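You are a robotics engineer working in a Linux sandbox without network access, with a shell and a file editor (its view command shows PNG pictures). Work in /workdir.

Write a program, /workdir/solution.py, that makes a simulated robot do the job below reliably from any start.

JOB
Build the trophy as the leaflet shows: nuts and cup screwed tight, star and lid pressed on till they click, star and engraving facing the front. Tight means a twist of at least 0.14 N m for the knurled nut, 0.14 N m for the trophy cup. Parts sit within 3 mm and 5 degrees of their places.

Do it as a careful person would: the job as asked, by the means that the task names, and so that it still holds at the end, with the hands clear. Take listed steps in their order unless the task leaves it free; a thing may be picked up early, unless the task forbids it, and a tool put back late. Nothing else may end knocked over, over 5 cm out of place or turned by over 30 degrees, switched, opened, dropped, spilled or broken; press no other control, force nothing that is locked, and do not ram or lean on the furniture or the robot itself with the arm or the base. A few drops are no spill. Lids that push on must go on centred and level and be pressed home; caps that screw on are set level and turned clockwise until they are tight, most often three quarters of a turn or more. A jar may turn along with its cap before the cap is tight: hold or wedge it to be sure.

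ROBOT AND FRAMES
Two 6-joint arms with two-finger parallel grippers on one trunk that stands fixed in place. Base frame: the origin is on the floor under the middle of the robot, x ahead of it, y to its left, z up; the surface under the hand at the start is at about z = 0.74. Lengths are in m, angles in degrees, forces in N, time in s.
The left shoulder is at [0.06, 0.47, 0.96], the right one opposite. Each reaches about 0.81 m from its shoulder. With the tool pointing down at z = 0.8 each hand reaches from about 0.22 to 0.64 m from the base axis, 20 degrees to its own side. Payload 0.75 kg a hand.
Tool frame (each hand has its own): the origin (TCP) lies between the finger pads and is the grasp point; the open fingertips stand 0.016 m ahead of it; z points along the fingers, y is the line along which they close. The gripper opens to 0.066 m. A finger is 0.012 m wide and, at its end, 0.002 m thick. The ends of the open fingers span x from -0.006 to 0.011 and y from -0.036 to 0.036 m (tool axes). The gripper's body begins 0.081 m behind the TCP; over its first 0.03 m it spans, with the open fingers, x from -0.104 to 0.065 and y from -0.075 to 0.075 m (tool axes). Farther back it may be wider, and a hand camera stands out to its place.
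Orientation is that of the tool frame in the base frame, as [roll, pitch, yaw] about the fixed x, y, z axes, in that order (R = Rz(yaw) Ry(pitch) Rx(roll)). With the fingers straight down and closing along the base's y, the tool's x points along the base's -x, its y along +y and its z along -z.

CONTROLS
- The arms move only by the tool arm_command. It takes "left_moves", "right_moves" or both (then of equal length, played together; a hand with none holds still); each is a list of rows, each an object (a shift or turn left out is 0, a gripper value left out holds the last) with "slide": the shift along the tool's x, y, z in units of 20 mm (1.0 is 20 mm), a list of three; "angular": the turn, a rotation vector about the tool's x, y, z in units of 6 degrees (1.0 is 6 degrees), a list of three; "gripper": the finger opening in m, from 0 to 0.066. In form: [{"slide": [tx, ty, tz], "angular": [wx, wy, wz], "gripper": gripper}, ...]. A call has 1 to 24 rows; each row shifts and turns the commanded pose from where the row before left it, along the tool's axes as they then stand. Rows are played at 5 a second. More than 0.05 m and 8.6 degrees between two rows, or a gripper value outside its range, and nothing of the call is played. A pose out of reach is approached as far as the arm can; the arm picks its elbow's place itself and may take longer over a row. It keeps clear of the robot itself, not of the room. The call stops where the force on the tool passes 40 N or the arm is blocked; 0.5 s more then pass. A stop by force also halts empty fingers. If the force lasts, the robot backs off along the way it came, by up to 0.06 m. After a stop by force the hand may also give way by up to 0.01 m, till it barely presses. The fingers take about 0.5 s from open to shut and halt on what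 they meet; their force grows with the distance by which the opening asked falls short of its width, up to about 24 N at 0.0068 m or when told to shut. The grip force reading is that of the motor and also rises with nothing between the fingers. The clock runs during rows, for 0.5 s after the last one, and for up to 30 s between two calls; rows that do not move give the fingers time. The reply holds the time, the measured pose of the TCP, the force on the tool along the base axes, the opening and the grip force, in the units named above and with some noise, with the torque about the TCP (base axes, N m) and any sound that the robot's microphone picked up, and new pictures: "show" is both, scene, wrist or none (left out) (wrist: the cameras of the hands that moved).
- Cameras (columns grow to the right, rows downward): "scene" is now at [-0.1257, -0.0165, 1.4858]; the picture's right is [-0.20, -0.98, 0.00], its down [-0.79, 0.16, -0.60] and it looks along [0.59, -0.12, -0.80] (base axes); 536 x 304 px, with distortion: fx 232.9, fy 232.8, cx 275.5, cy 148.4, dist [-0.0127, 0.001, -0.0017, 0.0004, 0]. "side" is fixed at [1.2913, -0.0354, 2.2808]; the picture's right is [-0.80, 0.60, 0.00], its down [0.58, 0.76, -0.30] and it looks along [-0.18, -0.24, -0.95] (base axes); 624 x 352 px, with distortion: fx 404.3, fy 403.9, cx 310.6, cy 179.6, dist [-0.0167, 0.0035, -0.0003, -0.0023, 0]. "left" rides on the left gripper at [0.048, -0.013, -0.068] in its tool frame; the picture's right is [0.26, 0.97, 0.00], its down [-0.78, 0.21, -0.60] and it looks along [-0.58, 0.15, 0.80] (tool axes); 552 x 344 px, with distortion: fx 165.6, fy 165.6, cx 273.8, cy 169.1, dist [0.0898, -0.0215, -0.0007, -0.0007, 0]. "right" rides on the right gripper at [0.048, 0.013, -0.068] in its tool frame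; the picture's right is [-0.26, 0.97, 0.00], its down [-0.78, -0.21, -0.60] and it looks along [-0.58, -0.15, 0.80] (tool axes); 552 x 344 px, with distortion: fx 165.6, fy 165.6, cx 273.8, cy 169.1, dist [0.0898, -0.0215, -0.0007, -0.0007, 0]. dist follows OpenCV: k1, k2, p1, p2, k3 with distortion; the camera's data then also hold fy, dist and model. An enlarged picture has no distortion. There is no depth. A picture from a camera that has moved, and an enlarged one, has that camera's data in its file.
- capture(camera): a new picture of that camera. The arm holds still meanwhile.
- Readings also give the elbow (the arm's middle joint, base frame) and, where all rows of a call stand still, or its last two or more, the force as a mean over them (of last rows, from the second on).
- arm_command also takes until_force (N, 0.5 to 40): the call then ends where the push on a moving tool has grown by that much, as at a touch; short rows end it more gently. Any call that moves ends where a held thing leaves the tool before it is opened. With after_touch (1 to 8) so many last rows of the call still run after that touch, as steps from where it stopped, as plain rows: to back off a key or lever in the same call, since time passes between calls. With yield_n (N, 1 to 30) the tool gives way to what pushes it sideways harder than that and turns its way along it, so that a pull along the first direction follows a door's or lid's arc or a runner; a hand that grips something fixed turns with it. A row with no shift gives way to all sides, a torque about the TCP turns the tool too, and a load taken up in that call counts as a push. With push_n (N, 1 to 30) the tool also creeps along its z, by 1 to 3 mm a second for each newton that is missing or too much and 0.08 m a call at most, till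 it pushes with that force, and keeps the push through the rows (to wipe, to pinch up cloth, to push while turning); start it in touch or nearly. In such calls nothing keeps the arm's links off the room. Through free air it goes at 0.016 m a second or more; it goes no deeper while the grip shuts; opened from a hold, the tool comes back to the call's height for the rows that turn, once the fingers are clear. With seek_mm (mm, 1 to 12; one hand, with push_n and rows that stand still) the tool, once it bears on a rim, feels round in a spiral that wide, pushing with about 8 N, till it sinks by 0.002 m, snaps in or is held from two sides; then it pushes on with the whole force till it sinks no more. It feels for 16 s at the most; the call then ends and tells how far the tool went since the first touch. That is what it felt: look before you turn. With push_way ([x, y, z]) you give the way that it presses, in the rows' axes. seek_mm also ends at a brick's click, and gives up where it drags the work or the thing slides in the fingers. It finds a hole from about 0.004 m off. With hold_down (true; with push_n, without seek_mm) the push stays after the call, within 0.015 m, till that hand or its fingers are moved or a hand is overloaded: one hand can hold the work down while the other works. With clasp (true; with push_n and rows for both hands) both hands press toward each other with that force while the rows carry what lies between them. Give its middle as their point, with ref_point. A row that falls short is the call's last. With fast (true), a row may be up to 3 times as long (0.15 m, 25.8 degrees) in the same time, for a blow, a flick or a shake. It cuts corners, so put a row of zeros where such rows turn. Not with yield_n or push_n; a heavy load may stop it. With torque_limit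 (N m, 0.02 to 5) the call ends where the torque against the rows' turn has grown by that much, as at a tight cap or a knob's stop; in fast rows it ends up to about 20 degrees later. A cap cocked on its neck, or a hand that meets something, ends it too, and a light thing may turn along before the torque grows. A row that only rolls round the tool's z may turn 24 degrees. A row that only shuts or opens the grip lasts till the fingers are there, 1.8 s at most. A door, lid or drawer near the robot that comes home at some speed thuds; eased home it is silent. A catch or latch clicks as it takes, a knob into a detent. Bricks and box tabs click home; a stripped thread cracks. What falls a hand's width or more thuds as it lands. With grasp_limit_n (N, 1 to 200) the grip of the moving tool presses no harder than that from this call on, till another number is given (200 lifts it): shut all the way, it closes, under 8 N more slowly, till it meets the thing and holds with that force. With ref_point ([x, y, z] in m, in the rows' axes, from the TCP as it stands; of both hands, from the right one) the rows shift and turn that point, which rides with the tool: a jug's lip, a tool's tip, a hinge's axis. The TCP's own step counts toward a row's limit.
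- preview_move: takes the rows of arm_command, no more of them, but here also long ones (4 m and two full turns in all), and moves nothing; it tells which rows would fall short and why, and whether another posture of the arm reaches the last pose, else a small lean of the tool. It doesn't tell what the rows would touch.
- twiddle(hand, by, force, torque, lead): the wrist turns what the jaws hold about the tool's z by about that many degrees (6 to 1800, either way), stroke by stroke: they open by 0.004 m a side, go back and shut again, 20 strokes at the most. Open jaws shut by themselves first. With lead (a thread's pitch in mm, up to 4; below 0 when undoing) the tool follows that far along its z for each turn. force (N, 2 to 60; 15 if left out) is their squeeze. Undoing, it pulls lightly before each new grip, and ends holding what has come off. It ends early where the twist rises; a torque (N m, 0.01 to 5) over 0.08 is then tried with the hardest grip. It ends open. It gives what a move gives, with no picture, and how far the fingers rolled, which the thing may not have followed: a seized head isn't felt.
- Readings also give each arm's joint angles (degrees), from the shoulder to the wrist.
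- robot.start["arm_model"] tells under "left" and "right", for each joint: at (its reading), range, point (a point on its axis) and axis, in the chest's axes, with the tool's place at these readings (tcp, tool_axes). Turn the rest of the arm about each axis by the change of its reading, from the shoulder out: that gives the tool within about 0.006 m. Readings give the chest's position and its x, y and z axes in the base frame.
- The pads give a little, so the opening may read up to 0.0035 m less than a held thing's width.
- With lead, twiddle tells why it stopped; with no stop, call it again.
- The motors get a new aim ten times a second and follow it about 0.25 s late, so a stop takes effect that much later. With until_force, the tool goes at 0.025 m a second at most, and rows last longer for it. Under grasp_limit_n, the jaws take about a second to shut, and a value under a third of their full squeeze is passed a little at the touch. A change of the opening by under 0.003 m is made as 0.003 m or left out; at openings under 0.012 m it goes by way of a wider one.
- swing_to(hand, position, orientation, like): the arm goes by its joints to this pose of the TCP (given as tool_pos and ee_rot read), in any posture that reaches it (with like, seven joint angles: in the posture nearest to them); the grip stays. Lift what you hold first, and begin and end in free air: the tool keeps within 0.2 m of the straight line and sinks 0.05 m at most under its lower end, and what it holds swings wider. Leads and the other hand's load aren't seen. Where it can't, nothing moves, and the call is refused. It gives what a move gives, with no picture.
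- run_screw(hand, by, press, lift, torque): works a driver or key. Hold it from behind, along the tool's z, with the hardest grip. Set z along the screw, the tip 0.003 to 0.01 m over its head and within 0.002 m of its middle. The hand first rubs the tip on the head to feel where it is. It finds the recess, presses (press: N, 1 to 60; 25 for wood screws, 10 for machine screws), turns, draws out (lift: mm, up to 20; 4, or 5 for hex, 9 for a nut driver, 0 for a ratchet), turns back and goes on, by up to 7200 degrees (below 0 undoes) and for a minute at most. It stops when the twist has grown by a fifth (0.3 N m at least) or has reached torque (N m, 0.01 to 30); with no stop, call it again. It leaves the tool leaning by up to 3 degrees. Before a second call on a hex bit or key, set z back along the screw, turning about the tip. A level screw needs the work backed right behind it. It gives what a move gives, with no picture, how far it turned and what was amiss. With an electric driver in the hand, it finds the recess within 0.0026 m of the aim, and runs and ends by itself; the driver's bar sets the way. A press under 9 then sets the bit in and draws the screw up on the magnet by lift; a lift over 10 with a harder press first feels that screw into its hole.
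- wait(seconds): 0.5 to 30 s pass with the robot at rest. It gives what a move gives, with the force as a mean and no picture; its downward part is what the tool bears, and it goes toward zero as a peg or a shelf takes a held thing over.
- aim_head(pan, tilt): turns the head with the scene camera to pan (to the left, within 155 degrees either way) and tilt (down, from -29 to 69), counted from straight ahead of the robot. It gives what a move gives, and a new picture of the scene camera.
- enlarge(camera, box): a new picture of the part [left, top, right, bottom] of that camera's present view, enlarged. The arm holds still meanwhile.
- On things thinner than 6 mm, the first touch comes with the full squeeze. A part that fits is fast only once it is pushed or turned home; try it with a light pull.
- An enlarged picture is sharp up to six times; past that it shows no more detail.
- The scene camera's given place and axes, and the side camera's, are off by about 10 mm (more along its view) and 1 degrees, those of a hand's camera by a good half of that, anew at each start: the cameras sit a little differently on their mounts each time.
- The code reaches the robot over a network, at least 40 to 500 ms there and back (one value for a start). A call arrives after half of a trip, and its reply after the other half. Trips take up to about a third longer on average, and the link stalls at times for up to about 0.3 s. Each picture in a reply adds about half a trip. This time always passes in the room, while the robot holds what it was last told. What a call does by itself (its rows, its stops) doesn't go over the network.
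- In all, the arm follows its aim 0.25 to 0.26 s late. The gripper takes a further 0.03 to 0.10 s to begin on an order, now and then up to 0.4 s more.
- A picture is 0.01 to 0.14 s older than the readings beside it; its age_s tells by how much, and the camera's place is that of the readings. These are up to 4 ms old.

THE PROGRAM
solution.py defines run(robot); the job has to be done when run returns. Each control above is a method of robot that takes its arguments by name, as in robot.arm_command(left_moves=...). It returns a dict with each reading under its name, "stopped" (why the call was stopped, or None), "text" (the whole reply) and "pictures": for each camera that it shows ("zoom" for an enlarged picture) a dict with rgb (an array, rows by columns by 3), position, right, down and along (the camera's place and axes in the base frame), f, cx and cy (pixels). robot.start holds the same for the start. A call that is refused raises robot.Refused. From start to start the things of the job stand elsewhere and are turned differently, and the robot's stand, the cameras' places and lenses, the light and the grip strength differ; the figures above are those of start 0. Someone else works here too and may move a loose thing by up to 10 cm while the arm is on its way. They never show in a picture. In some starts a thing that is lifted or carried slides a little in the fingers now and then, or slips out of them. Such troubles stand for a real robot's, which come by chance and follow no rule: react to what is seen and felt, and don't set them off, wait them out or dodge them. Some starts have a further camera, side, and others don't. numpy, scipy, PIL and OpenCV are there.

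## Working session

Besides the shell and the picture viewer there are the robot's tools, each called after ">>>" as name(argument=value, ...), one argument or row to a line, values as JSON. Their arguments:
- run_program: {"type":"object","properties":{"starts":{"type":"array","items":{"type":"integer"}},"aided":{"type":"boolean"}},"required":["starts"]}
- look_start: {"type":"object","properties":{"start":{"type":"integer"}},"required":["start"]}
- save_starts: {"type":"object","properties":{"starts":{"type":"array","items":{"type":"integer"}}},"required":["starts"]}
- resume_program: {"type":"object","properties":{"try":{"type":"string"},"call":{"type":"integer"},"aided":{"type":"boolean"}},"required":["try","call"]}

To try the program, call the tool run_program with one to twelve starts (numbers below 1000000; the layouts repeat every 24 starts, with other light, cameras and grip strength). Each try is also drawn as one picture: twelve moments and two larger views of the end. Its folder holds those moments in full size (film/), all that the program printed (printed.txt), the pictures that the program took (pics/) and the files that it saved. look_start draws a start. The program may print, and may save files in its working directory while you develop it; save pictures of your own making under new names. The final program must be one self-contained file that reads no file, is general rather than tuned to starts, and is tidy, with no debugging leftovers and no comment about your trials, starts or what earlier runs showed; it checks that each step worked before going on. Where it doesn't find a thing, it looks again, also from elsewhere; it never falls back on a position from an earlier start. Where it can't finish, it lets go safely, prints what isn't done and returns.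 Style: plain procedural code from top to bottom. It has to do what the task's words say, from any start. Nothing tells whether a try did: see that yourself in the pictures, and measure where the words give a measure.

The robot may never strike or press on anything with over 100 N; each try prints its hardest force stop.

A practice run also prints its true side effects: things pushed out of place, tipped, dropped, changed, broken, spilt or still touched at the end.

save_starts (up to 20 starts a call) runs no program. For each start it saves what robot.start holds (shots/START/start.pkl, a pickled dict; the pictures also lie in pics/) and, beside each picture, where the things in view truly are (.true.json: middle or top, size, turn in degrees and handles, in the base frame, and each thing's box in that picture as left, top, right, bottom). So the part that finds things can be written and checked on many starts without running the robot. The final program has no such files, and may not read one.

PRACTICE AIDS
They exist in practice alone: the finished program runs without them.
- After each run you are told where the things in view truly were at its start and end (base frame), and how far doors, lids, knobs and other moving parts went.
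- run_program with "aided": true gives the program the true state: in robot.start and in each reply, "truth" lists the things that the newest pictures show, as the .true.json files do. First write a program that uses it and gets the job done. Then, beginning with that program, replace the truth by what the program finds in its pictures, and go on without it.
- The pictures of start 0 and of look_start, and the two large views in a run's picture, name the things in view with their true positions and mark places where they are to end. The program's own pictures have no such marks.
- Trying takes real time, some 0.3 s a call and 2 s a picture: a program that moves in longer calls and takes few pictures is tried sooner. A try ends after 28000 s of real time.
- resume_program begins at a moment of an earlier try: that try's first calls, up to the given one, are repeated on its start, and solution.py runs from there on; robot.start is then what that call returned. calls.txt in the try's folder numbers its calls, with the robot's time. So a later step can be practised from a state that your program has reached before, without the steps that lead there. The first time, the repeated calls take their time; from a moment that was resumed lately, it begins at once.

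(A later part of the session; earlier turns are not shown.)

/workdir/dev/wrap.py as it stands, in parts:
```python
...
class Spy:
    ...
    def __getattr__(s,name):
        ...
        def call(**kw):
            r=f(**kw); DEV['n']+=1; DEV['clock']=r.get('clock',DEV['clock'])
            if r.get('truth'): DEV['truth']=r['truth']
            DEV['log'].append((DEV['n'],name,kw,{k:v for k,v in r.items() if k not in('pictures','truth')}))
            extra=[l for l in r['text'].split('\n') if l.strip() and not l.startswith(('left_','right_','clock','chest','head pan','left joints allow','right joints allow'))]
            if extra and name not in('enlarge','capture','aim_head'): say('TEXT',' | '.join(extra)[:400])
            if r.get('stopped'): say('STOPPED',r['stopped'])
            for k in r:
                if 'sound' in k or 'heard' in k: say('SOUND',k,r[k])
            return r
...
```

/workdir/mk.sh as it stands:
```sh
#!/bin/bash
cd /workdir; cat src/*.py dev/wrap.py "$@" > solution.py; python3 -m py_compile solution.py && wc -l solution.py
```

```bash
cd /workdir && python3 - <<'E'
s=open('dev/wrap.py').read()
s=s.replace("'right joints allow'))]","'right joints allow','stops so far'))]")
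open('dev/wrap.py','w').write(s)
E
cat > dev/lg.sh <<'E'
#!/bin/bash
# lg.sh run from to [pattern to drop]
awk -v a=$2 -v b=$3 '$1>=a && $1<=b' /workdir/runs/$1/log.txt | grep -v "TEXT stops so far" | grep -vE "${4:-XXXX}" | sed -E 's/ +/ /g; s/calls 0 t0 //; s/-0\. /0 /g; s/([0-9])\. /\1 /g; s/\[ /[/g' | cut -c1-${W:-170}
E
ls -la runs/031_start1 | head -5; cat src/a_head.py src/c_models.py src/f_arm.py src/g_motion.py
```

```text
total 55016
drwxr-xr-x  4 agent agent    4096 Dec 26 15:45 .
drwxr-xr-x 57 agent agent    4096 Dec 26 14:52 ..
-rw-r--r--  1 agent agent 2423850 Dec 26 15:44 calls.pkl
-rw-r--r--  1 agent agent   30746 Jan  1  1970 calls.txt
"""Builds the trophy with two soft arms, steered by the head camera and the hand cameras.

The mat's printed grid is the ruler of the job: every picture is registered against it, which gives the true pose
of the camera and so of the hand. Parts are found and measured by fitting their outlines to the edges in pictures.
Poses are 4 x 4 matrices in the mat's frame: its origin is the middle of the mat's top, x points away from the robot.
"""
from itertools import product

import cv2
import numpy as np
from scipy.spatial import ConvexHull
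from scipy.spatial.distance import cdist
from scipy.spatial.transform import Rotation

MM = 0.001
DEG = np.pi / 180
UP = np.array([0.0, 0.0, 1.0])
TABLE_HEIGHT = 0.740
TABLE_Z = -0.012
MAT_HALF = np.array([0.265, 0.430])
GRID = 0.050


# ---------------------------------------------------------------- the parts and the hand

def star_solid():
    radii = np.tile([20.3, 9.2], 5)
    angles = np.pi / 2 + np.arange(10) * np.pi / 5
    flat = prism(np.c_[radii * np.cos(angles), 40 + radii * np.sin(angles)], -3.3, 3.3, 1.5)
    facing_x = pose(R=np.array([[0, 0, 1], [1, 0, 0], [0, 1, 0]]))
    return joined(lathe([(12.8, 0), (12.8, 11), (2.6, 16), (2.6, 32)], [(4.2, 0)]), placed(flat, facing_x))


def rod(x, y, low, high):
    return lathe([(2.5, low), (2.5, high)], at=(x, y, 0), sides=24)


SOLIDS = {
    'base': joined(block((-55, 55), (-85, 85), (3, 30)), block((-44.8, -33.2), (-45.6, 45.6), (30, 38)),
                   rod(14, -56, 30, 137.5), rod(14, 56, 30, 137.5), rod(14, 0, 30, 38)),
    'deck': joined(block((-26, 26), (-78, 78), (0, 14)), rod(0, 0, 14, 78)),
    'plate': joined(block((-2, 2), (-40, 40), (0, 32), 2.0)),
    'star': star_solid(),
    'foot': joined(lathe([(23, 0), (23, 7.5), (18.3, 12)], [(3.4, 12), (5.1, 0)])),
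    'tall column': joined(lathe([(16.6, 0), (16.6, 70)], [(5, 0), (5, 70)])),
    'short column': joined(lathe([(12.8, 0), (12.8, 32)], [(5, 0), (5, 32)])),
    'nut': joined(lathe([(12.1, 0), (12.1, 13)], [(4.1, 0), (4.1, 13)])),
    'riser': joined(lathe([(18, 0), (18, 7.8), (14.2, 14)], [(3.4, 14), (5.1, 0)])),
    'collar': joined(lathe([(19, 0), (19, 8)], [(5.1, 0), (5.1, 8)])),
    'cup': joined(lathe([(16.8, 0), (7.6, 15), (7.6, 21), (17.3, 25.4), (22.8, 32.6), (27, 46.3), (27, 66)],
                        [(23.4, 66), (4.1, 0)])),
    'lid': joined(lathe([(21.2, 0), (21.2, 5.7), (28, 5.7), (28, 8.6), (15.7, 15.9), (3.9, 18), (3.9, 21.2),
                         (7.9, 24.7), (7.9, 33.6), (4, 39)])),
}
ROUND = {'foot', 'tall column', 'short column', 'nut', 'riser', 'collar', 'cup', 'lid'}
REVERSIBLE = {'tall column', 'short column', 'nut', 'collar'}
DECK_REST = 0.008
BASE_TOP = 0.030
SUPPORTS = {'plate': joined(block((-11, 11), (-24, 24), (0, 7.5))),
            'deck': joined(block((-31, 31), (-43, -34), (-8, -0.5)), block((-31, 31), (34, 43), (-8, -0.5)))}
PITCH = 0.001


def hull_solid(*clouds):
    pieces = [convex_piece(np.array(c, float) * MM) for c in clouds]
    return joined({'pieces': pieces, 'edges': np.zeros((0, 13)), 'skin': np.vstack([p['corners'] for p in pieces])})


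def slab(section, half):
    return [(x, y, z) for x, z in section for y in (-half, half)]


def finger_solid(side):
    """One finger in the tool's frame, with the inner face of its tip on the plane y = 0."""
    rings = [[(x, side * y, z) for x in (x0, x1) for y in (y0, y1)] for z, x0, x1, y0, y1 in FINGER_SECTIONS]
    return hull_solid(rings[0] + rings[1], rings[1] + rings[2] + rings[3] + rings[4])


def hand_body(side):
    """Rail, drive, wrist, the housing on the back and the hand camera, which sits off to one side."""
    camera = [(x, side * 14 + y, z) for x, z in ((39, -80), (52, -66), (65, -80), (52, -94)) for y in (-14, 14)]
    return hull_solid(slab([(-23, -75), (21, -75), (21, -106), (-23, -106)], 76),
                      slab([(-39, -83), (31, -98), (31, -106), (28, -200), (-28, -200), (-39, -132)], 30),
                      slab([(-114, -115), (-103, -91), (-60, -109), (-38, -110), (-38, -132), (-73, -135)], 25),
                      camera, slab([(20, -80), (45, -78), (45, -90), (20, -92)], 20))


FINGER_SECTIONS = ((16, -1.9, 7.6, 0, 2.6), (-36, -20.5, 18.2, 5.2, 24.8), (-50, -27, 27, 5.2, 28),
                   (-59, -27, 27, 5.5, 28), (-76, -19, 19, 5.5, 28))
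FINGERS = {side: finger_solid(side) for side in (1, -1)}
SIDE = {'left': 1, 'right': -1}
HAND_BODY = {hand: hand_body(-side) for hand, side in SIDE.items()}
FOREARM = hull_solid(slab([(-30, 25), (30, 25), (32, -280), (-32, -280)], 36))
OPEN = 0.066


def fingers_at(tool, opening):
    return [(FINGERS[side], tool @ pose([0, side * opening / 2, 0])) for side in (1, -1)]


def finger_rows(opening, eye):
    """The straight edges of the fingertips that show well from the eye, in the tool's frame."""
    rows = []
    for side in (1, -1):
        tip, root = ((np.array([[x0, y0, z], [x1, y0, z], [x1, y1, z]]) * MM + [0, opening / 2, 0]) * [1, side, 1]
                     for z, x0, x1, y0, y1 in FINGER_SECTIONS[:2])
        root = tip + 0.68 * (root - tip)
        lines = [(tip[1], root[1]), (tip[2], root[2])]
        if side * np.cross(tip[1] - tip[0], root[0] - tip[0]) @ (eye - tip[0]) < 0:
            lines = [(tip[0], tip[1]), (tip[0], root[0]), (tip[2], root[2])]
        rows += [np.r_[p, unit(b - a), 0] for a, b in lines for p in along(a, b, 1.2 * MM)[1:-1]]
    return np.array(rows)


# ---------------------------------------------------------------- the arm's geometry
# Joints are counted so that both arms are alike: swing, shoulder, elbow, forearm roll, wrist, tool roll.

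def arm_geometry(start, hand):
    model = start['arm_model'][hand]
    points, used = np.array(model['point']), [0, 1, 3, 4, 5, 6]
    signs = np.array([-1, 1, 1, -1, 1, -1]) if hand == 'left' else np.ones(6)
    upper = points[3] - points[1]
    return {'hand': hand, 'shoulder': points[1] + np.array(start['chest position']), 'signs': signs,
            'upper': np.linalg.norm(upper), 'fore': np.linalg.norm(points[5] - points[3]),
            'tool': np.linalg.norm(np.array(model['tcp']) - points[5]),
            'crook': np.arcsin(upper[:2] @ unit(points[5, :2] - points[1, :2]) / np.linalg.norm(upper))
            - model['at'][1] * DEG,
            'limits': np.sort(np.array(model['range'])[used] * signs[:, None] * DEG, axis=1)}


def forward(arm, q):
    """The tool's pose at these joint angles, and a point on each joint's axis with the axis."""
    swung = spin(2, q[0])
    elbow = arm['shoulder'] + swung @ spin(1, q[1] + arm['crook']) @ UP * arm['upper']
    forearm = swung @ spin(1, q[1] + q[2]) @ spin(2, q[3])
    wrist = elbow + forearm[:, 2] * arm['fore']
    R = forearm @ spin(1, q[4]) @ spin(2, q[5])
    points = np.array([arm['shoulder'], arm['shoulder'], elbow, wrist, wrist, wrist])
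    axes = np.array([UP, swung[:, 1], swung[:, 1], forearm[:, 2], forearm[:, 1], R[:, 2]])
    return pose(wrist + R[:, 2] * arm['tool'], R), points, axes


def solve_joints(arm, tools, flipped=False):
    """Joint angles for tool poses, elbow up, and by how much each wrist lies inside the arm's full stretch."""
    R = tools[..., :3, :3]
    wrist = tools[..., :3, 3] - R[..., :, 2] * arm['tool'] - arm['shoulder']
    swing, out = np.arctan2(wrist[..., 1], wrist[..., 0]), np.hypot(wrist[..., 0], wrist[..., 1])
    a, b, c = arm['upper'], arm['fore'], np.linalg.norm(wrist, axis=-1)
    bend = np.arccos(np.clip((c * c - a * a - b * b) / (2 * a * b), -1, 1))
    upper = np.arctan2(out, wrist[..., 2]) - np.arctan2(b * np.sin(bend), a + b * np.cos(bend))
    rest = np.swapaxes(spin(2, swing) @ spin(1, upper + bend), -1, -2) @ R
    way = -1 if flipped else 1
    joints = [swing, upper - arm['crook'], bend + arm['crook'], np.arctan2(way * rest[..., 1, 2], way * rest[..., 0, 2]),
              way * np.arccos(rest[..., 2, 2].clip(-1, 1)), np.arctan2(way * rest[..., 2, 1], -way * rest[..., 2, 0])]
    return np.stack(joints, -1), a + b - c


def read_tool(reading, hand):
    angles = np.array(reading[hand + '_ee_rot'], float)
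    return pose(reading[hand + '_tool_pos'], Rotation.from_euler('xyz', angles, degrees=True).as_matrix())


def new_arm(start, hand):
    """An arm with its readings, its aim, its friction, and the errors of its readings as far as they are known."""
    arm, tool, camera = arm_geometry(start, hand), read_tool(start, hand), make_view(start['pictures'][hand])
    q = solve_joints(arm, tool)[0]
    arm.update(q=q, aim=q, width=start[hand + '_grip_width'], held=None, parked=False, stop='', trim=np.zeros((2, 6)),
               lens={key: camera[key] for key in ('f', 'centre', 'size')},
               given_mount=inverse(tool) @ camera['T'], mount=inverse(tool) @ camera['T'],
               offsets=np.zeros(6), tip=np.eye(4), stand=pose([-0.68, 0, TABLE_Z - TABLE_HEIGHT]),
               doubt=np.diag(np.r_[np.array([0.6, 0.8, 1, 2, 2, 2.5, 0.3, 0.3, 1.0, 0.6, 0.6, 0.6]) * DEG,
                                   np.array([10, 10, 3, 1.5, 1.5, 1.5]) * MM] ** 2))
    return arm


def tool_at(arm, q):
    """Where the tool truly is when the joints read q."""
    return arm['stand'] @ forward(arm, q + arm['offsets'])[0] @ arm['tip']


def tool_now(arm):
    return tool_at(arm, arm['q'])


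def joints_for(arm, tools):
    return solve_joints(arm, inverse(arm['stand']) @ tools @ inverse(arm['tip']))[0] - arm['offsets']


def joint_slopes(arm, q, point):
    """How the point, which rides with the tool, shifts and turns with each joint."""
    _, points, axes = forward(arm, q + arm['offsets'])
    axes = axes @ arm['stand'][:3, :3].T
    return np.vstack([np.cross(axes, point - apply(arm['stand'], points)).T, axes.T])


def error_slopes(arm):
    """How the tool moves with the errors: joint offsets, turns of the stand and of the tip, shifts of both."""
    tool, none = tool_now(arm), np.zeros((3, 3))
    lever = np.cross(np.eye(3), tool[:3, 3] - apply(arm['stand'], arm['shoulder'])).T
    return np.hstack([joint_slopes(arm, arm['q'], tool[:3, 3]),
                      np.block([[lever, none, np.eye(3), tool[:3, :3]], [np.eye(3), tool[:3, :3], none, none]])])


def learn_errors(arm, tool, covariance):
    """Takes in a measured pose of the tool, whose covariance includes what was known before (a Kalman step)."""
    slopes = error_slopes(arm)
    expected = slopes @ arm['doubt'] @ slopes.T
    gain = arm['doubt'] @ slopes.T @ np.linalg.inv(expected)
    news = np.linalg.inv(covariance) - np.linalg.inv(expected)
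    news = np.linalg.solve(np.eye(6) + news @ spread(0.3 * MM, 0.08 * DEG), news)
    arm['doubt'] = arm['doubt'] + gain @ (np.linalg.inv(np.linalg.inv(expected) + news) - expected) @ gain.T
    for _ in range(3):
        step = gain @ difference(tool, tool_now(arm))
        arm['offsets'] = arm['offsets'] + step[:6]
        arm['stand'] = nudged(arm['stand'], np.r_[step[12:15], step[6:9]], apply(arm['stand'], arm['shoulder']))
        arm['tip'] = arm['tip'] @ pose(step[15:], turn(step[9:12]))


# ---------------------------------------------------------------- moving
# Each joint trails its aim: it sags under the arm's weight, and friction holds it back whichever way it goes.
# The aims run ahead by that much, and moves that touch nothing trim the estimate.

SAG = np.array([0.30, 0.18, 0.12, 0.70, 0.45, 2.0]) * DEG
GIVE = np.array([0.29, 0.29, 0.19, 0.80, 0.45, 2.0]) * DEG
FRICTION = np.array([0.12, 0.42, 0.35, 0.12, 0.22, 0.10]) * DEG
LEAST_STEP = np.array([0.03, 0.05, 0.06, 0.10, 0.08, 0.15]) * DEG


def lags(arm, q):
    """The aim less the angle for each joint, as it moves backward (first row) and forward (second row)."""
    tool, points, axes = forward(arm, q)
    middles = np.array([points[1:3].mean(0), points[2:4].mean(0), points[3] + 0.075 * tool[:3, 2]])
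    weights = np.array([7.8, 7.4, 8.3]) * (np.arange(6)[:, None] <= [1, 2, 5])
    load = np.einsum('jm,jmk,jk->j', weights, np.cross(UP, middles - points[:, None]), axes)
    band = FRICTION + np.eye(6)[1] * 0.09 * DEG * abs(load[1])
    return np.array([-band, band]) - SAG * load + arm['trim']


def joint_steps(arm, corners, pace, swing=7 * DEG):
    """Joint angles along a line through the corners, so close that the tool moves by the pace at the most."""
    path = []
    for a, b in zip(corners, corners[1:]):
        tools = [forward(arm, a + (b - a) * share)[0] for share in np.linspace(0, 1, 9)]
        moves = np.array([difference(after, before) for before, after in zip(tools, tools[1:])])
        count = 8 * max(np.linalg.norm(moves[:, :3], axis=1).max() / pace,
                        np.linalg.norm(moves[:, 3:], axis=1).max() / swing, np.abs(b - a).max() / (16 * swing))
        path += [a + (b - a) * share for share in np.linspace(0, 1, int(count) + 2)[1:]]
    return path


def listen(job, reply):
    job['clicks'] += any(sound in str(reply.get('heard')) for sound in ('snap', 'click'))
    return reply


def take_reading(job, arm, reply):
    hand = arm['hand']
    arm['q'], arm['width'] = solve_joints(arm, read_tool(reply, hand))[0], reply[hand + '_grip_width']
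    arm['wrench'] = np.r_[reply[hand + '_ft_force'], reply[hand + '_ft_torque']]
    listen(job, reply)


def reset_aim(job, arm):
    """Gives the motors a known aim, at which the arm stays where it is."""
    arm['aim'] = arm['q'] + lags(arm, arm['q']).mean(0)
    tool, like = forward(arm, arm['aim'])[0], np.insert(arm['aim'] * arm['signs'], 2, 0) / DEG
    angles = Rotation.from_matrix(tool[:3, :3]).as_euler('xyz', degrees=True)
    try:
        take_reading(job, arm, job['robot'].swing_to(hand=arm['hand'], position=tool[:3, 3].tolist(),
                                                     orientation=angles.tolist(), like=like.tolist()))
    except job['robot'].Refused:
        arm['aim'] = arm['q']


def rows_to(arm, aims, speed=1.0):
    """The rows that take the joints' aims through these; a speed over 1 needs a fast call."""
    aims = [arm['aim']] + joint_steps(arm, [arm['aim']] + aims, 0.047 * speed, 8.3 * DEG * speed)
    tools = [forward(arm, aim)[0] for aim in aims]
    steps = [inverse(before) @ after for before, after in zip(tools, tools[1:])]
    arm['aim'], arm['parked'] = aims[-1], False
    return [{'slide': (step[:3, 3] / 0.02).tolist(), 'angular': (rotvec(step[:3, :3]) / (6 * DEG)).tolist()}
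            for step in steps]


def play(job, arm, rows, **options):
    """Sends the rows; tells whether they were played to their end."""
    for first in range(0, len(rows), 24):
        try:
            reply = job['robot'].arm_command(**{arm['hand'] + '_moves': rows[first:first + 24]}, **options)
            take_reading(job, arm, reply)
            arm['stop'] = reply['stopped'] or ('out of reach' if 'out of reach' in reply['text'] else '')
        except job['robot'].Refused as refusal:
            arm['stop'] = 'refused: %s' % refusal
        if arm['stop']:
            reset_aim(job, arm)
            return False
    return True


def set_grip(job, arm, opening):
    play(job, arm, [{'gripper': float(opening)}])
    return arm['width']


def aims_along(arm, start, path, push=np.zeros(6)):
    """The aims with which the joints go through the path and push with these torques; their last angles and ways."""
    wanted, ways, aim, aims = start, np.zeros(6), arm['aim'], []
    for q, torques in zip(path, np.broadcast_to(push, (len(path), 6))):
        moving = np.abs(q - wanted) > LEAST_STEP
        wanted, ways = np.where(moving, q, wanted), np.where(moving, np.sign(q - wanted), ways)
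        back, ahead = lags(arm, wanted)
        inset = np.minimum((ahead - back) / 2, 0.4 * DEG)
        leads = np.where(ways == 0, np.sign(torques), ways)
        aim = np.select([leads < 0, leads > 0], [wanted + back, wanted + ahead],
                        np.clip(aim, wanted + back + inset, wanted + ahead - inset))
        aims.append(aim + GIVE * torques)
    return aims, wanted, ways


def learn_lags(arm, wanted, ways):
    shares = np.array([np.select([ways == way, ways == -way], [0.6, 0.3]) for way in (-1, 1)])
    arm['trim'] = (arm['trim'] + shares * (wanted - arm['q'])).clip(-0.7 * DEG, 0.7 * DEG)


def follow(job, arm, path, opening=None, free=True, push=np.zeros(6), **options):
    """Takes the joints through the path, setting the opening as it begins; free says that nothing is touched."""
    aims, wanted, ways = aims_along(arm, arm['q'], path, push)
    rows = rows_to(arm, aims)
    if opening is not None:
        rows[0]['gripper'] = float(opening)
    played = play(job, arm, rows, **options)
    if played and free:
        learn_lags(arm, wanted, ways)
    return played


def eased(start, path):
    """The path with its last step slowed down and a moment of rest after it."""
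    last = ([start] + path)[-2]
    return path[:-1] + [last + (path[-1] - last) * share for share in (0.65, 0.9, 1, 1)]


def glide(job, arm, tool, pace=8 * MM, free=True, opening=None):
    """Moves the tool along a straight line."""
    start = tool_now(arm)
    count = int(np.linalg.norm(difference(tool, start) * np.r_[1, 1, 1, 0.15, 0.15, 0.15]) / pace) + 1
    path = [joints_for(arm, between(start, tool, share)) for share in np.linspace(0, 1, count + 1)[1:]]
    return follow(job, arm, eased(arm['q'], path), opening, free)


def miss_at(arm, tool, spot):
    """What is still missing to the tool's pose, as a shift of the spot (given in the tool's frame) and a turn."""
    return difference(tool @ pose(spot), tool_now(arm) @ pose(spot))


def steer(job, arm, tool, spot, tolerances, free=True, push=np.zeros(6)):
    """One short step toward the pose. Shoulder and elbow, which stick, are left at rest if the others can do it."""
    slopes = joint_slopes(arm, arm['q'], apply(tool_now(arm), spot))
    scaled, miss, options = slopes / tolerances[:, None], miss_at(arm, tool, spot) / tolerances, []
    for shoulder, elbow in product((0, 1), (0, 1)):
        used = scaled * [1, shoulder, elbow, 1, 1, 1]
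        step = np.linalg.solve(used.T @ used + np.eye(6) / (6 * DEG) ** 2, used.T @ miss)
        options.append((np.sum((used @ step - miss) ** 2) + 0.6 * shoulder + elbow, step))
    q = arm['q'] + min(options, key=lambda option: option[0])[1]
    return follow(job, arm, [q, q], None, free, slopes.T @ push)


def tolerance(level, height, angle):
    return np.array([level * MM, level * MM, height * MM, angle * DEG, angle * DEG, angle * DEG])


def settle(job, arm, tool, spot, tolerances, tries=6, free=True):
    """Steers the tool to the pose by its readings; tells whether the spot and the turn came within the tolerances."""
    for _ in range(tries):
        if np.all(np.abs(miss_at(arm, tool, spot)) < tolerances):
            return True
        if np.abs(miss_at(arm, tool, spot)[:3]).max() > 0.03 or not steer(job, arm, tool, spot, tolerances, free):
            return False
    return np.all(np.abs(miss_at(arm, tool, spot)) < tolerances)
```

```bash
cd /workdir && cat src/i_look.py src/j_hands.py
```

```text
# ---------------------------------------------------------------- looking

def bodies_of(job, without=None):
    """All that stands on the table, as (solid, pose) pairs."""
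    parts = [part for part in job['parts'] if part is not without and part['state'] in ('loose', 'placed')]
    return job['fixtures'] + [(SOLIDS[part['name']], part['T']) for part in parts]


def trophy_frame(job):
    """The trophy's straight-edged parts, which serve as landmarks."""
    return [(SOLIDS[part['name']], part['T']) for part in job['parts']
            if part['state'] == 'placed' and part['name'] in ('base', 'deck')]


def corners_of(part, margin=0.0):
    corners = apply(part['T'], SOLIDS[part['name']]['corners'])
    return np.vstack([corners + margin * way for way in np.vstack([np.eye(3)[:2], -np.eye(3)[:2]])])


def enlarged(job, camera, lens, points, widest):
    """An enlarged picture of the camera that shows the points, as far as they lie in the widest share of its view."""
    pixels = project(lens, points).clip(0, lens['size'])
    share = np.clip(1.1 * (np.ptp(pixels, axis=0) / lens['size']).max(), 0.2, widest)
    half = share * lens['size'] / 2
    middle = ((pixels.min(0) + pixels.max(0)) / 2).clip(half, lens['size'] - half)
    box = [int(value) for value in np.r_[middle - half, middle + half]]
    return listen(job, job['robot'].enlarge(camera=camera, box=box))['pictures']['zoom']


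def snapshot(job, arm, points, widest=0.9):
    """A view from the hand, placed by the arm's readings."""
    view = make_view(enlarged(job, arm['hand'], dict(arm['lens'], T=tool_now(arm) @ arm['mount']), points, widest))
    arm['q'] = solve_joints(arm, view['T'] @ inverse(arm['given_mount']))[0]
    return dict(view, T=tool_now(arm) @ arm['mount'], screens=fingers_at(tool_now(arm), arm['width']))


def held_body(arm):
    return [(SOLIDS[arm['held']['name']], tool_now(arm) @ arm['held']['in hand'])] if arm['held'] else []


def look(job, arm, framings, steady=None):
    """Takes a view for each framing and finds where the hand truly is; gives the views, placed accordingly."""
    views = [snapshot(job, arm, points) for points in framings]
    tool, slopes, bodies = tool_now(arm), error_slopes(arm), bodies_of(job)
    steady = trophy_frame(job) if steady is None else steady
    screened = [dict(view, screens=view['screens'] + held_body(arm)) for view in views]
    for drift in (1, 6):
        doubt = arm['doubt'] + drift ** 2 * np.diag(np.repeat([0, 0, 0, 0.12 * DEG, 0, 0.4 * MM], 3) ** 2)
        expected = slopes @ doubt @ slopes.T
        tries = int(np.clip(np.trace(expected[:3, :3]) / MM ** 2 * 20, 100, 3500))
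        fit = register(screened, bodies, steady, expected, tool[:3, 3], tries)
        if fit['share'] > 0.42 and fit['count'] > 12 and fit['surprise'] < 40:
            arm['doubt'] = doubt
            learn_errors(arm, fit['correction'] @ tool, fit['covariance'])
            return [dict(corrected(view, fit['correction']), sure=True) for view in views]
    return [dict(view, sure=False) for view in views]


def hand_view(job, arm, points):
    return look(job, arm, [points])[0]


def slide_trophy(job, T):
    """Notes that the base, with all that is on it, has slid over the mat to pose T."""
    slide, pivot = difference(T, job['base']['T']) * [1, 1, 0, 0, 0, 1], job['base']['T'][:3, 3]
    for part in job['parts']:
        if part['state'] == 'placed':
            part['T'] = nudged(part['T'], slide, pivot)


def head_view(job, points):
    """An enlarged view from the head, with the arms in it."""
    view = corrected(make_view(enlarged(job, 'scene', job['head'], points, 0.6)), job['head']['correction'])
    for arm in job['arms']:
        view['screens'] += fingers_at(tool_now(arm), arm['width']) + held_body(arm)
        view['screens'] += [(HAND_BODY[arm['hand']], tool_now(arm)), (FOREARM, forearms(arm, arm['q'][None])[0])]
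    return view


def base_from_head(job):
    """The base's pose as the head sees it, near its last place or farther off; None if it isn't seen."""
    base = job['base']
    for reach, tries, share in ((2 * MM, 400, 0.6), (12 * MM, 2500, 0.66), (45 * MM, 8000, 0.7)):
        view = head_view(job, corners_of(base, 0.02 + 2.5 * reach))
        fit = fit_solid([view], SOLIDS['base'], base['T'], on_the_level(reach, reach / 0.2), bodies_of(job, base), tries)
        if fit['count'] < 90 or fit['share'] > share:
            return fit['T'] if fit['count'] >= 90 else None
    return None


def follow_trophy(job, least):
    """Checks with the head that the trophy hasn't slid by more than so much, and else notes where it is now."""
    T, corners = base_from_head(job), SOLIDS['base']['corners']
    if T is not None and np.abs(apply(T, corners) - apply(job['base']['T'], corners)).max() > least:
        slide_trophy(job, T)


def measure_mount(job, arm):
    """Finds where the hand camera truly sits from its views of the fingertips at two openings."""
    views = []
    for opening in (OPEN, 0.028):
        set_grip(job, arm, opening)
        tips = np.array(list(product((-0.03, 0.03), (-opening / 2 - 0.025, opening / 2 + 0.025), (-0.005, 0.025))))
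        view = snapshot(job, arm, apply(tool_now(arm), tips), 0.6)
        views.append(dict(view, T=arm['mount'], opening=arm['width']))

    def rows_of(view, T):
        rows = finger_rows(view['opening'], apply(inverse(T), view['T'][:3, 3]))
        return rows[inside(view, project(view, apply(T, rows[:, :3])))]

    fit = search_pose(views, rows_of, np.eye(4), spread([6 * MM, 4 * MM, 7 * MM], 0.45 * DEG), arm['mount'][:3, 3], 4000, 8)
    if fit['share'] > 0.7:
        arm['mount'] = inverse(fit['T']) @ arm['mount']
    return fit['share'] > 0.7


def nearest_rest(name, T):
    """The pose nearest to T in which the part lies flat on the table, the mat, its support or the base."""
    solid = SOLIDS[name]
    ups = [(spin(1, tilt * DEG) @ spin(2, (roll + half) * DEG))[2] for half in (0, 180)
           for tilt, roll in USUAL_RESTS.get(name, [(0, 0)]) + RARE_RESTS.get(name, []) + [(180, 0)]]
    if name in ROUND:
        ups = [np.r_[np.hypot(*up[:2]) * unit(T[2, :2]), up[2]] for up in ups]
    up = max(ups, key=lambda up: up @ T[2, :3])
    T = nudged(T, np.r_[0, 0, 0, rotvec(least_turn(T[:3, :3] @ up, UP))], apply(T, solid['middle']))
    lowest = apply(T, solid['corners'])[:, 2].min() + (0.03 * np.ptp(solid['corners'][:, 1]) / 2 if abs(up[2]) < 0.9 else 0)
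    levels = np.array([TABLE_Z, 0, BASE_TOP] + [DECK_REST] * (name == 'deck'))
    return shifted(T, (levels[np.abs(levels - lowest).argmin()] - lowest) * UP)


def locate(job, views, part, reach=3 * MM):
    """Measures a part near the place where it is thought to rest; tells whether it is there."""
    solid, T, others = SOLIDS[part['name']], part['T'], bodies_of(job, part)
    sway = (0.8 if abs(T[2, 2]) > 0.997 else 4) * DEG
    swivel = (10 if part['name'] == 'star' else 4) * DEG
    fit = fit_solid(views, solid, T, spread([reach, reach, 0.4 * reach], [sway, sway, swivel]), others, 900)
    if fit['share'] < 0.5 or fit['count'] < 40:
        return False
    part['T'], flat = fit['T'], nearest_rest(part['name'], fit['T'])
    if np.all(np.abs(difference(flat, fit['T'])[2:]) < [3 * MM, 6 * DEG, 6 * DEG, np.pi]):
        tight = spread([2 * MM, 2 * MM, 0.3 * MM], [0.2 * DEG, 0.2 * DEG, 3 * DEG])
        second = fit_solid(views, solid, flat, tight, others, guess=fit['T'])
        part['T'] = second['T'] if second['share'] > 0.85 * fit['share'] else fit['T']
    return True


def slip_spread(arm, reach):
    """How the held part may have slid: the fingers keep it centred and square to their closing line."""
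    part, tool = arm['held'], tool_now(arm)
    lever = np.eye(6)
    lever[:3, 3:] = np.cross(np.eye(3), apply(tool @ part['in hand'], SOLIDS[part['name']]['middle']) - apply(tool, PAD)).T
    axes = lever @ np.kron(np.eye(2), tool[:3, :3])
    return axes @ spread(np.array([1, 0.4, 1]) * reach, np.array([0.6, 1.6, 0.6]) * reach / MM * DEG) @ axes.T


def measure_held(job, arm, views):
    """Measures how the part sits between the fingers; tells whether it is seen there."""
    part, tool, others = arm['held'], tool_now(arm), bodies_of(job)
    solid, T = SOLIDS[part['name']], tool @ part['in hand']
    fits = [fit_solid(views, solid, T, slip_spread(arm, reach * MM), others, tries) for reach, tries in ((1, 400), (4.5, 2000))]
    fit = fits[int(fits[1]['share'] > 1.12 * fits[0]['share'] and fits[1]['count'] > 0.7 * fits[0]['count'])]
    if fit['share'] < 0.5 or fit['count'] < 30:
        return False
    slid = np.linalg.norm(apply(fit['T'], solid['corners']) - apply(T, solid['corners']), axis=1).max()
    fit = fit_solid(views, solid, T, slip_spread(arm, max(0.7 * MM, 0.4 * slid)), others, guess=fit['T'])
    part['in hand'] = inverse(tool) @ fit['T']
    return True


def seated(goal, part):
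    """The part's pose, lowered to its seat."""
    return shifted(part['T'], (goal_pose(goal) - part['T'])[2, 3] * UP)


def height_on_place(job, view, goal, part):
    """Measures the part on its place, in the hand's view or else with the head; gives its height over the seat."""
    solid, others = SOLIDS[part['name']], bodies_of(job, part)
    guesses = [part['T']] + [seated(goal, part)] * int((part['T'] - goal_pose(goal))[2, 3] > 3 * MM)
    for from_hand in (True, False):
        views = [view if from_hand else head_view(job, corners_of(part, 0.02))]
        fit = max((fit_solid(views, solid, T, spread([1.5 * MM, 1.5 * MM, 2.5 * MM], 0.7 * DEG), others, 500)
                   for T in guesses), key=lambda fit: fit['share'])
        if fit['share'] > 0.55 and fit['count'] > 40:
            part['T'] = upright(fit['T'])
            return (part['T'] - goal_pose(goal))[2, 3]
    return None


def take_in(job, view, parts):
    """Looks for these parts in the view and notes where they are, unless that is where they were known to be."""
    known = [body for body in bodies_of(job) if all(body[1] is not part['T'] for part in parts)] + job['blanks']
    for found in find_parts(view, [part['name'] for part in parts], known):
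        middle = SOLIDS[found['name']]['middle']
        gaps = [np.inf if part['name'] != found['name'] else 0.05 if part['state'] == 'lost'
                else np.linalg.norm(apply(part['T'], middle) - apply(found['T'], middle)) for part in parts]
        part = parts[int(np.argmin(gaps))]
        part['T'], part['state'] = found['T'] if min(gaps) > 7 * MM else part['T'], 'loose'
        parts = [other for other in parts if other is not part]


def survey_picture(job, lens):
    tiles = [enlarged(job, 'scene', lens, np.array([[x, y - 0.25, 0], [x, y + 0.25, 0]]), lens['f'] / 1000)
             for x in (-0.285, -0.055) for y in (-0.33, 0, 0.33)]
    return make_view(stitched(tiles))


def survey_view(job):
    """The work area as the head sees it, in one enlarged view placed by the mat's grid; None without a mat."""
    if 'head' in job:
        return corrected(survey_picture(job, job['head']), job['head']['correction'])
    for tilt in (48, 40, 56):
        whole = make_view(job['robot'].aim_head(pan=0, tilt=tilt)['pictures']['scene'])
        mat = find_mat(whole)
        if mat is not None:
            whole = corrected(whole, inverse(mat))
            view = corrected(survey_picture(job, whole), inverse(mat))
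            fit = register([view], [], [], spread([6 * MM, 6 * MM, 12 * MM], DEG), np.array([-0.15, 0, 0]), 3000)
            if fit['share'] > 0.4:
                seen = corrected(view, fit['correction'])
                job['head'] = {'T': fit['correction'] @ whole['T'], 'correction': fit['correction'] @ inverse(mat),
                               'f': whole['f'], 'centre': whole['centre'], 'size': whole['size']}
                for arm in job['arms']:
                    arm['stand'] = shifted(inverse(mat), (seen['T'] - view['T'])[:3, 3] * [1, 1, 0])
                return seen
    return None


# ---------------------------------------------------------------- handling

def travel(job, arm, end, opening=None):
    """Takes the arm to these joint angles by a clear way, setting the opening as it goes."""
    corners = route(job, arm, end, max(arm['width'], opening or 0))
    if corners is None:
        return False
    arm['trim'] = arm['trim'] / 2
    return follow(job, arm, eased(arm['q'], joint_steps(arm, corners, 0.036)) + [end], opening)


def park(job, arm):
    if not arm['parked']:
        rest = pose([0.28, 0.52 * SIDE[arm['hand']], 1.05], np.diag([-1, 1, -1]))
        arm['parked'] = travel(job, arm, solve_joints(arm, rest)[0])
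    return arm['parked']


def go_to(job, arm, tool, opening=None):
    """Parks the other arm and takes this one to the pose."""
    q = joints_for(arm, tool)
    return (joint_room(q) > -3 * DEG and all(park(job, other) for other in job['arms'] if other is not arm)
            and travel(job, arm, q, opening))


def check_place(job, arm, part):
    """Measures the loose part from close by, or else looks round for it; tells whether it was where it should be."""
    if locate(job, look(job, arm, [corners_of(part, 0.045)]), part):
        return True
    part['state'] = 'lost'
    take_in(job, hand_view(job, arm, corners_of(part, 0.1)), [part])
    if part['state'] == 'lost':
        job['blanks'].append((SOLIDS[part['name']], part['T']))
    return False


def approach(job, arm, part, grip, opening):
    """Comes to the part and measures it; tells whether the hand stands ready to go in."""
    for _ in range(3):
        if not (go_to(job, arm, backed(part['T'] @ grip), opening) and check_place(job, arm, part)
                and has_room(job, arm, part['T'] @ grip, opening, part)):
            return False
        if np.linalg.norm(difference(backed(part['T'] @ grip), tool_now(arm)) * np.r_[1, 1, 1, 0.1, 0.1, 0.1]) < 0.008:
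            break
    return True


def go_in(job, arm, tool):
    """Takes the open fingers from the backed pose round the part."""
    glide(job, arm, backed(tool, 12 * MM))
    settle(job, arm, backed(tool, 12 * MM), PAD, tolerance(1.2, 1.5, 1.5), 3)
    glide(job, arm, tool, 4 * MM, False)
    settle(job, arm, tool, PAD, tolerance(1.3, 1.3, 2), 3, False)


def take_hold(job, move):
    """Goes in from the backed pose and shuts the fingers on the part; backs out again if they miss it."""
    arm, part, tool = move['arm'], move['part'], move['part']['T'] @ move['grip']
    go_in(job, arm, tool)
    off = inverse(tool_now(arm) @ pose(PAD)) @ tool @ pose(PAD)
    part['width'] = set_grip(job, arm, 0)
    least, most = (8 * MM, 30 * MM) if move['rough'] else (max(move['width'] - 6 * MM, MM), move['width'] + 2 * MM)
    if not least < part['width'] < most:
        set_grip(job, arm, move['opening'])
        glide(job, arm, backed(tool))
        return False
    squared = pose(PAD + off[:3, 3] * [1, 0, 1], turn(rotvec(off[:3, :3]) * [0, 1, 0])) @ pose(-PAD)
    part['in hand'], part['state'], arm['held'] = squared @ inverse(move['grip']), 'held', part
    return True


def pick(job, move):
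    """Takes the part and lifts it; tells whether it is in the hand, where it then counts as turned the way it goes."""
    arm, part = move['arm'], move['part']
    if not approach(job, arm, part, move['grip'], move['opening']):
        return False
    if not take_hold(job, move):
        part['state'] = 'lost'
        return False
    part['in hand'] = part['in hand'] @ inverse(move['turn'])
    part['T'], move['grip'] = part['T'] @ inverse(move['turn']), move['turn'] @ move['grip']
    move['origin'] = part['T']
    glide(job, arm, shifted(tool_now(arm), LIFT * UP))
    return still_held(job, arm)


def still_held(job, arm):
    part = arm['held']
    if part and arm['width'] < min(part['width'] / 2, 5 * MM):
        arm['held'], part['state'], part['T'] = None, 'lost', tool_now(arm) @ part['in hand']
    return arm['held'] is not None


def let_go(job, arm, T, state):
    """Opens the fingers and draws the hand back from the part, which now rests at pose T."""
    part, tool = arm['held'], tool_now(arm)
    part['T'], part['state'], arm['held'] = T, state, None
    follow(job, arm, [arm['q']], free=False)
    set_grip(job, arm, wider(part['width'] + 2 * MM))
    glide(job, arm, backed(tool))


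def carry(job, arm, T):
    """Carries the held part to pose T; tells whether it got there and is still in the hand."""
    arrived = go_to(job, arm, T @ inverse(arm['held']['in hand']))
    return still_held(job, arm) and arrived


def height_over(arm, seat):
    """How far the held part is above its seat, which is a pose of the tool."""
    return -miss_at(arm, seat, arm['held']['spot'])[2]


def bear_down(job, arm, seat, force, offset=np.zeros(3)):
    """Pushes the held part straight down, at the height where it is, and steers it over the seat."""
    tool = shifted(seat, offset + height_over(arm, seat) * UP)
    steer(job, arm, tool, arm['held']['spot'], tolerance(0.7, 1.5, 1.3), False, np.r_[-force * UP, 0, 0, 0])
    return height_over(arm, seat)


def lower(job, arm, seat):
    """Lowers the held part to its seat, centres it just above and lets it bear lightly; gives the height left."""
    spot = arm['held']['spot']
    if height_over(arm, seat) > 8 * MM:
        glide(job, arm, shifted(seat, 4 * MM * UP), 5 * MM, False)
    settle(job, arm, shifted(seat, 2.5 * MM * UP), spot, tolerance(0.9, 2, 1.3), 4, False)
    steer(job, arm, seat, spot, tolerance(0.6, 1, 1.3), False)
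    return bear_down(job, arm, seat, 2) if height_over(arm, seat) > 0.7 * MM else height_over(arm, seat)


def seat_for(arm, T):
    """The pose of the tool that puts the held part at pose T; the part's lowest point is the spot to steer."""
    part = arm['held']
    corners = apply(T, SOLIDS[part['name']]['corners'])
    lowest = corners[corners[:, 2] < corners[:, 2].min() + 0.5 * MM].mean(0)
    part['spot'] = apply(part['in hand'] @ inverse(T), lowest)
    return T @ inverse(part['in hand'])


def set_down(job, arm, T):
    """Sets the held part down at pose T and looks how it has come to rest; tells whether it was set down."""
    part = arm['held']
    if not has_room(job, arm, T @ inverse(part['in hand']), arm['width']) or not carry(job, arm, shifted(T, LIFT * UP)):
        return False
    part['T'] = tool_now(arm) @ part['in hand']
    measure_held(job, arm, look(job, arm, [np.vstack([corners_of(part, 0.01), corners_of(dict(part, T=T), 0.03)])]))
    swivel = difference(tool_now(arm) @ part['in hand'], T) * [0, 0, 0, 0, 0, part['name'] not in SUPPORTS]
    T = nudged(T, swivel, apply(T, SOLIDS[part['name']]['middle']))
    lower(job, arm, seat_for(arm, T))
    let_go(job, arm, T, 'loose')
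    check_place(job, arm, part)
    return True


def aim_at(job, arm, goal):
    """Looks at the held part over its place; gives the pose of the tool in which the part would sit there."""
    part, support = arm['held'], goal['support']
    part['T'] = tool_now(arm) @ part['in hand']
    close = np.vstack([corners_of(part, 6 * MM), goal_pose(goal)[:3, 3] + (goal['entry'] - 0.015) * UP])
    views = look(job, arm, [np.vstack([close, corners_of(job['base'], 0.03)]), close])
    if not measure_held(job, arm, views[1:]):
        return None
    if support is not job['base']:
        solid, others = SOLIDS[support['name']], bodies_of(job, support) + held_body(arm)
        reach, tries = (0.7 * MM, 0) if views[0]['sure'] and support['name'] == 'deck' else (2 * MM, 600)
        fit = fit_solid(views, solid, support['T'], spread([reach, reach, 0.5 * reach], 0.3 * DEG), others, tries)
        if fit['share'] < 0.5:
            return None
        support['T'] = fit['T']
    return seat_for(arm, goal_pose(goal))


def enter(job, arm, seat, entry):
    """Lowers the part from just over the mouth, a little aside each time that it lands on the rim, till it is in."""
    spot = arm['held']['spot']
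    for k in range(6):
        aside = 0.9 * MM * k ** 0.5 * np.array([np.cos(2.4 * k), np.sin(2.4 * k), 0])
        if k:
            steer(job, arm, shifted(seat, aside + (entry + 3 * MM) * UP), spot, tolerance(0.6, 1.5, 1.3), False)
        settle(job, arm, shifted(seat, aside + (entry + 3 * MM) * UP), spot, tolerance(0.8, 1.5, 1.2), 4)
        for depth in np.array([1, 4, 5.5]) * MM:
            steer(job, arm, shifted(seat, aside + (entry - depth) * UP), spot, tolerance(0.6, 1.2, 1.3), False)
            if height_over(arm, seat) < entry - 2.6 * MM:
                return True
    return False


def press(job, arm, seat):
    """Pushes harder and harder till the part clicks home; tells whether it did."""
    clicks = job['clicks']
    for force in (8, 16, 21, 26, 30, 34):
        height = bear_down(job, arm, seat, force)
        aside = np.linalg.norm(miss_at(arm, seat, arm['held']['spot'])[:2])
        if job['clicks'] > clicks or arm['stop'] or abs(arm['wrench'][2]) > 33 or aside > 4 * MM or height < -5 * MM:
            break
    return job['clicks'] > clicks


def thread_on(job, arm, goal):
    """Brings the held part over its place and lowers it till it has entered; gives the tool's pose at the seat."""
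    over = (goal['entry'] + 12 * MM) * UP
    if not carry(job, arm, shifted(goal_pose(goal), over)):
        return None
    for attempt in range(8):
        seat = aim_at(job, arm, goal)
        if not still_held(job, arm):
            return None
        if seat is None:
            follow_trophy(job, 1.2 * MM)
            seat = seat_for(arm, goal_pose(goal))
        elif not has_room(job, arm, seat, arm['width']):
            return None
        elif np.linalg.norm(miss_at(arm, seat, arm['held']['spot']) * np.r_[1, 1, 0, 0.08, 0.08, 0.08]) < 6 * MM:
            if enter(job, arm, seat, goal['entry']):
                return seat
        if not still_held(job, arm):
            return None
        glide(job, arm, shifted(seat, over + attempt % 3 * 2 * MM * UP), 5 * MM)
    return None


def arc(arm, tool, axis, angle, pace):
    """Joint angles that take the tool clockwise round the upright axis through the point, gently at both ends."""
    speeds = np.r_[0.6, np.ones(int(angle / pace)), 0.6]
    angles = angle * np.r_[0, np.cumsum(speeds)] / speeds.sum()
    return [joints_for(arm, nudged(tool, np.r_[0, 0, 0, -turned * UP], axis)) for turned in angles]


def pushes(arm, path, point, force):
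    """The joints' torques with which the point pushes down along the path."""
    return np.array([joint_slopes(arm, q, point).T @ np.r_[-force * UP, 0, 0, 0] for q in path])


def twist(job, arm, axis, angle, force, pace=7 * DEG, **options):
    """Turns the gripped part clockwise while pushing it down; tells whether the turn went to its end."""
    path = arc(arm, tool_now(arm), axis, angle, pace)[1:]
    return follow(job, arm, path, None, False, pushes(arm, path, axis, force), **options)


def swing_back(job, stroke, T, rows, angle):
    """After these rows, which end so far round the part at pose T, opens the fingers and swings briskly back."""
    arm = stroke['arm']
    path = arc(arm, T @ stroke['grip'], T[:3, 3], angle, 21 * DEG)[::-1]
    aims, wanted, ways = aims_along(arm, path[0], eased(path[0], path[1:])[:-1])
    rows = rows + [{'gripper': min(stroke['width'] + 10 * MM, OPEN)}] + rows_to(arm, aims, 3)
    if play(job, arm, rows, fast=True):
        learn_lags(arm, wanted, ways)
    else:
        set_grip(job, arm, wider(stroke['width']))
        glide(job, arm, T @ stroke['grip'])


def quick_stroke(job, stroke, T):
    """From open fingers round the part at pose T: grips it lightly, turns it clockwise, opens and swings back."""
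    arm, axis = stroke['arm'], T[:3, 3]
    path = arc(arm, T @ stroke['grip'], axis, stroke['angle'], stroke['pace'])[1:]
    aims = aims_along(arm, arm['q'], path, pushes(arm, path, axis, stroke['push']))[0]
    swing_back(job, stroke, T, [{'gripper': stroke['light']}] + rows_to(arm, aims, 3), stroke['angle'])


def firm_stroke(job, stroke, T):
    """A slow stroke that ends where the twist reaches its limit; tells whether it did.

    The stop lets the hand spring back, so a last short twist follows it."""
    arm, tool, axis = stroke['arm'], T @ stroke['grip'], T[:3, 3]
    settle(job, arm, tool, PAD, tolerance(1.1, 1.5, 2), 2)
    set_grip(job, arm, stroke['firm'])
    twist(job, arm, axis, stroke['angle'], 2, torque_limit=stroke['limit'])
    resisted = 'torque' in arm['stop']
    if resisted:
        twist(job, arm, axis, stroke['after'], 2, 3 * DEG)
    swing_back(job, stroke, T, [], max(difference(tool, tool_now(arm))[5], 0))
    return resisted
```

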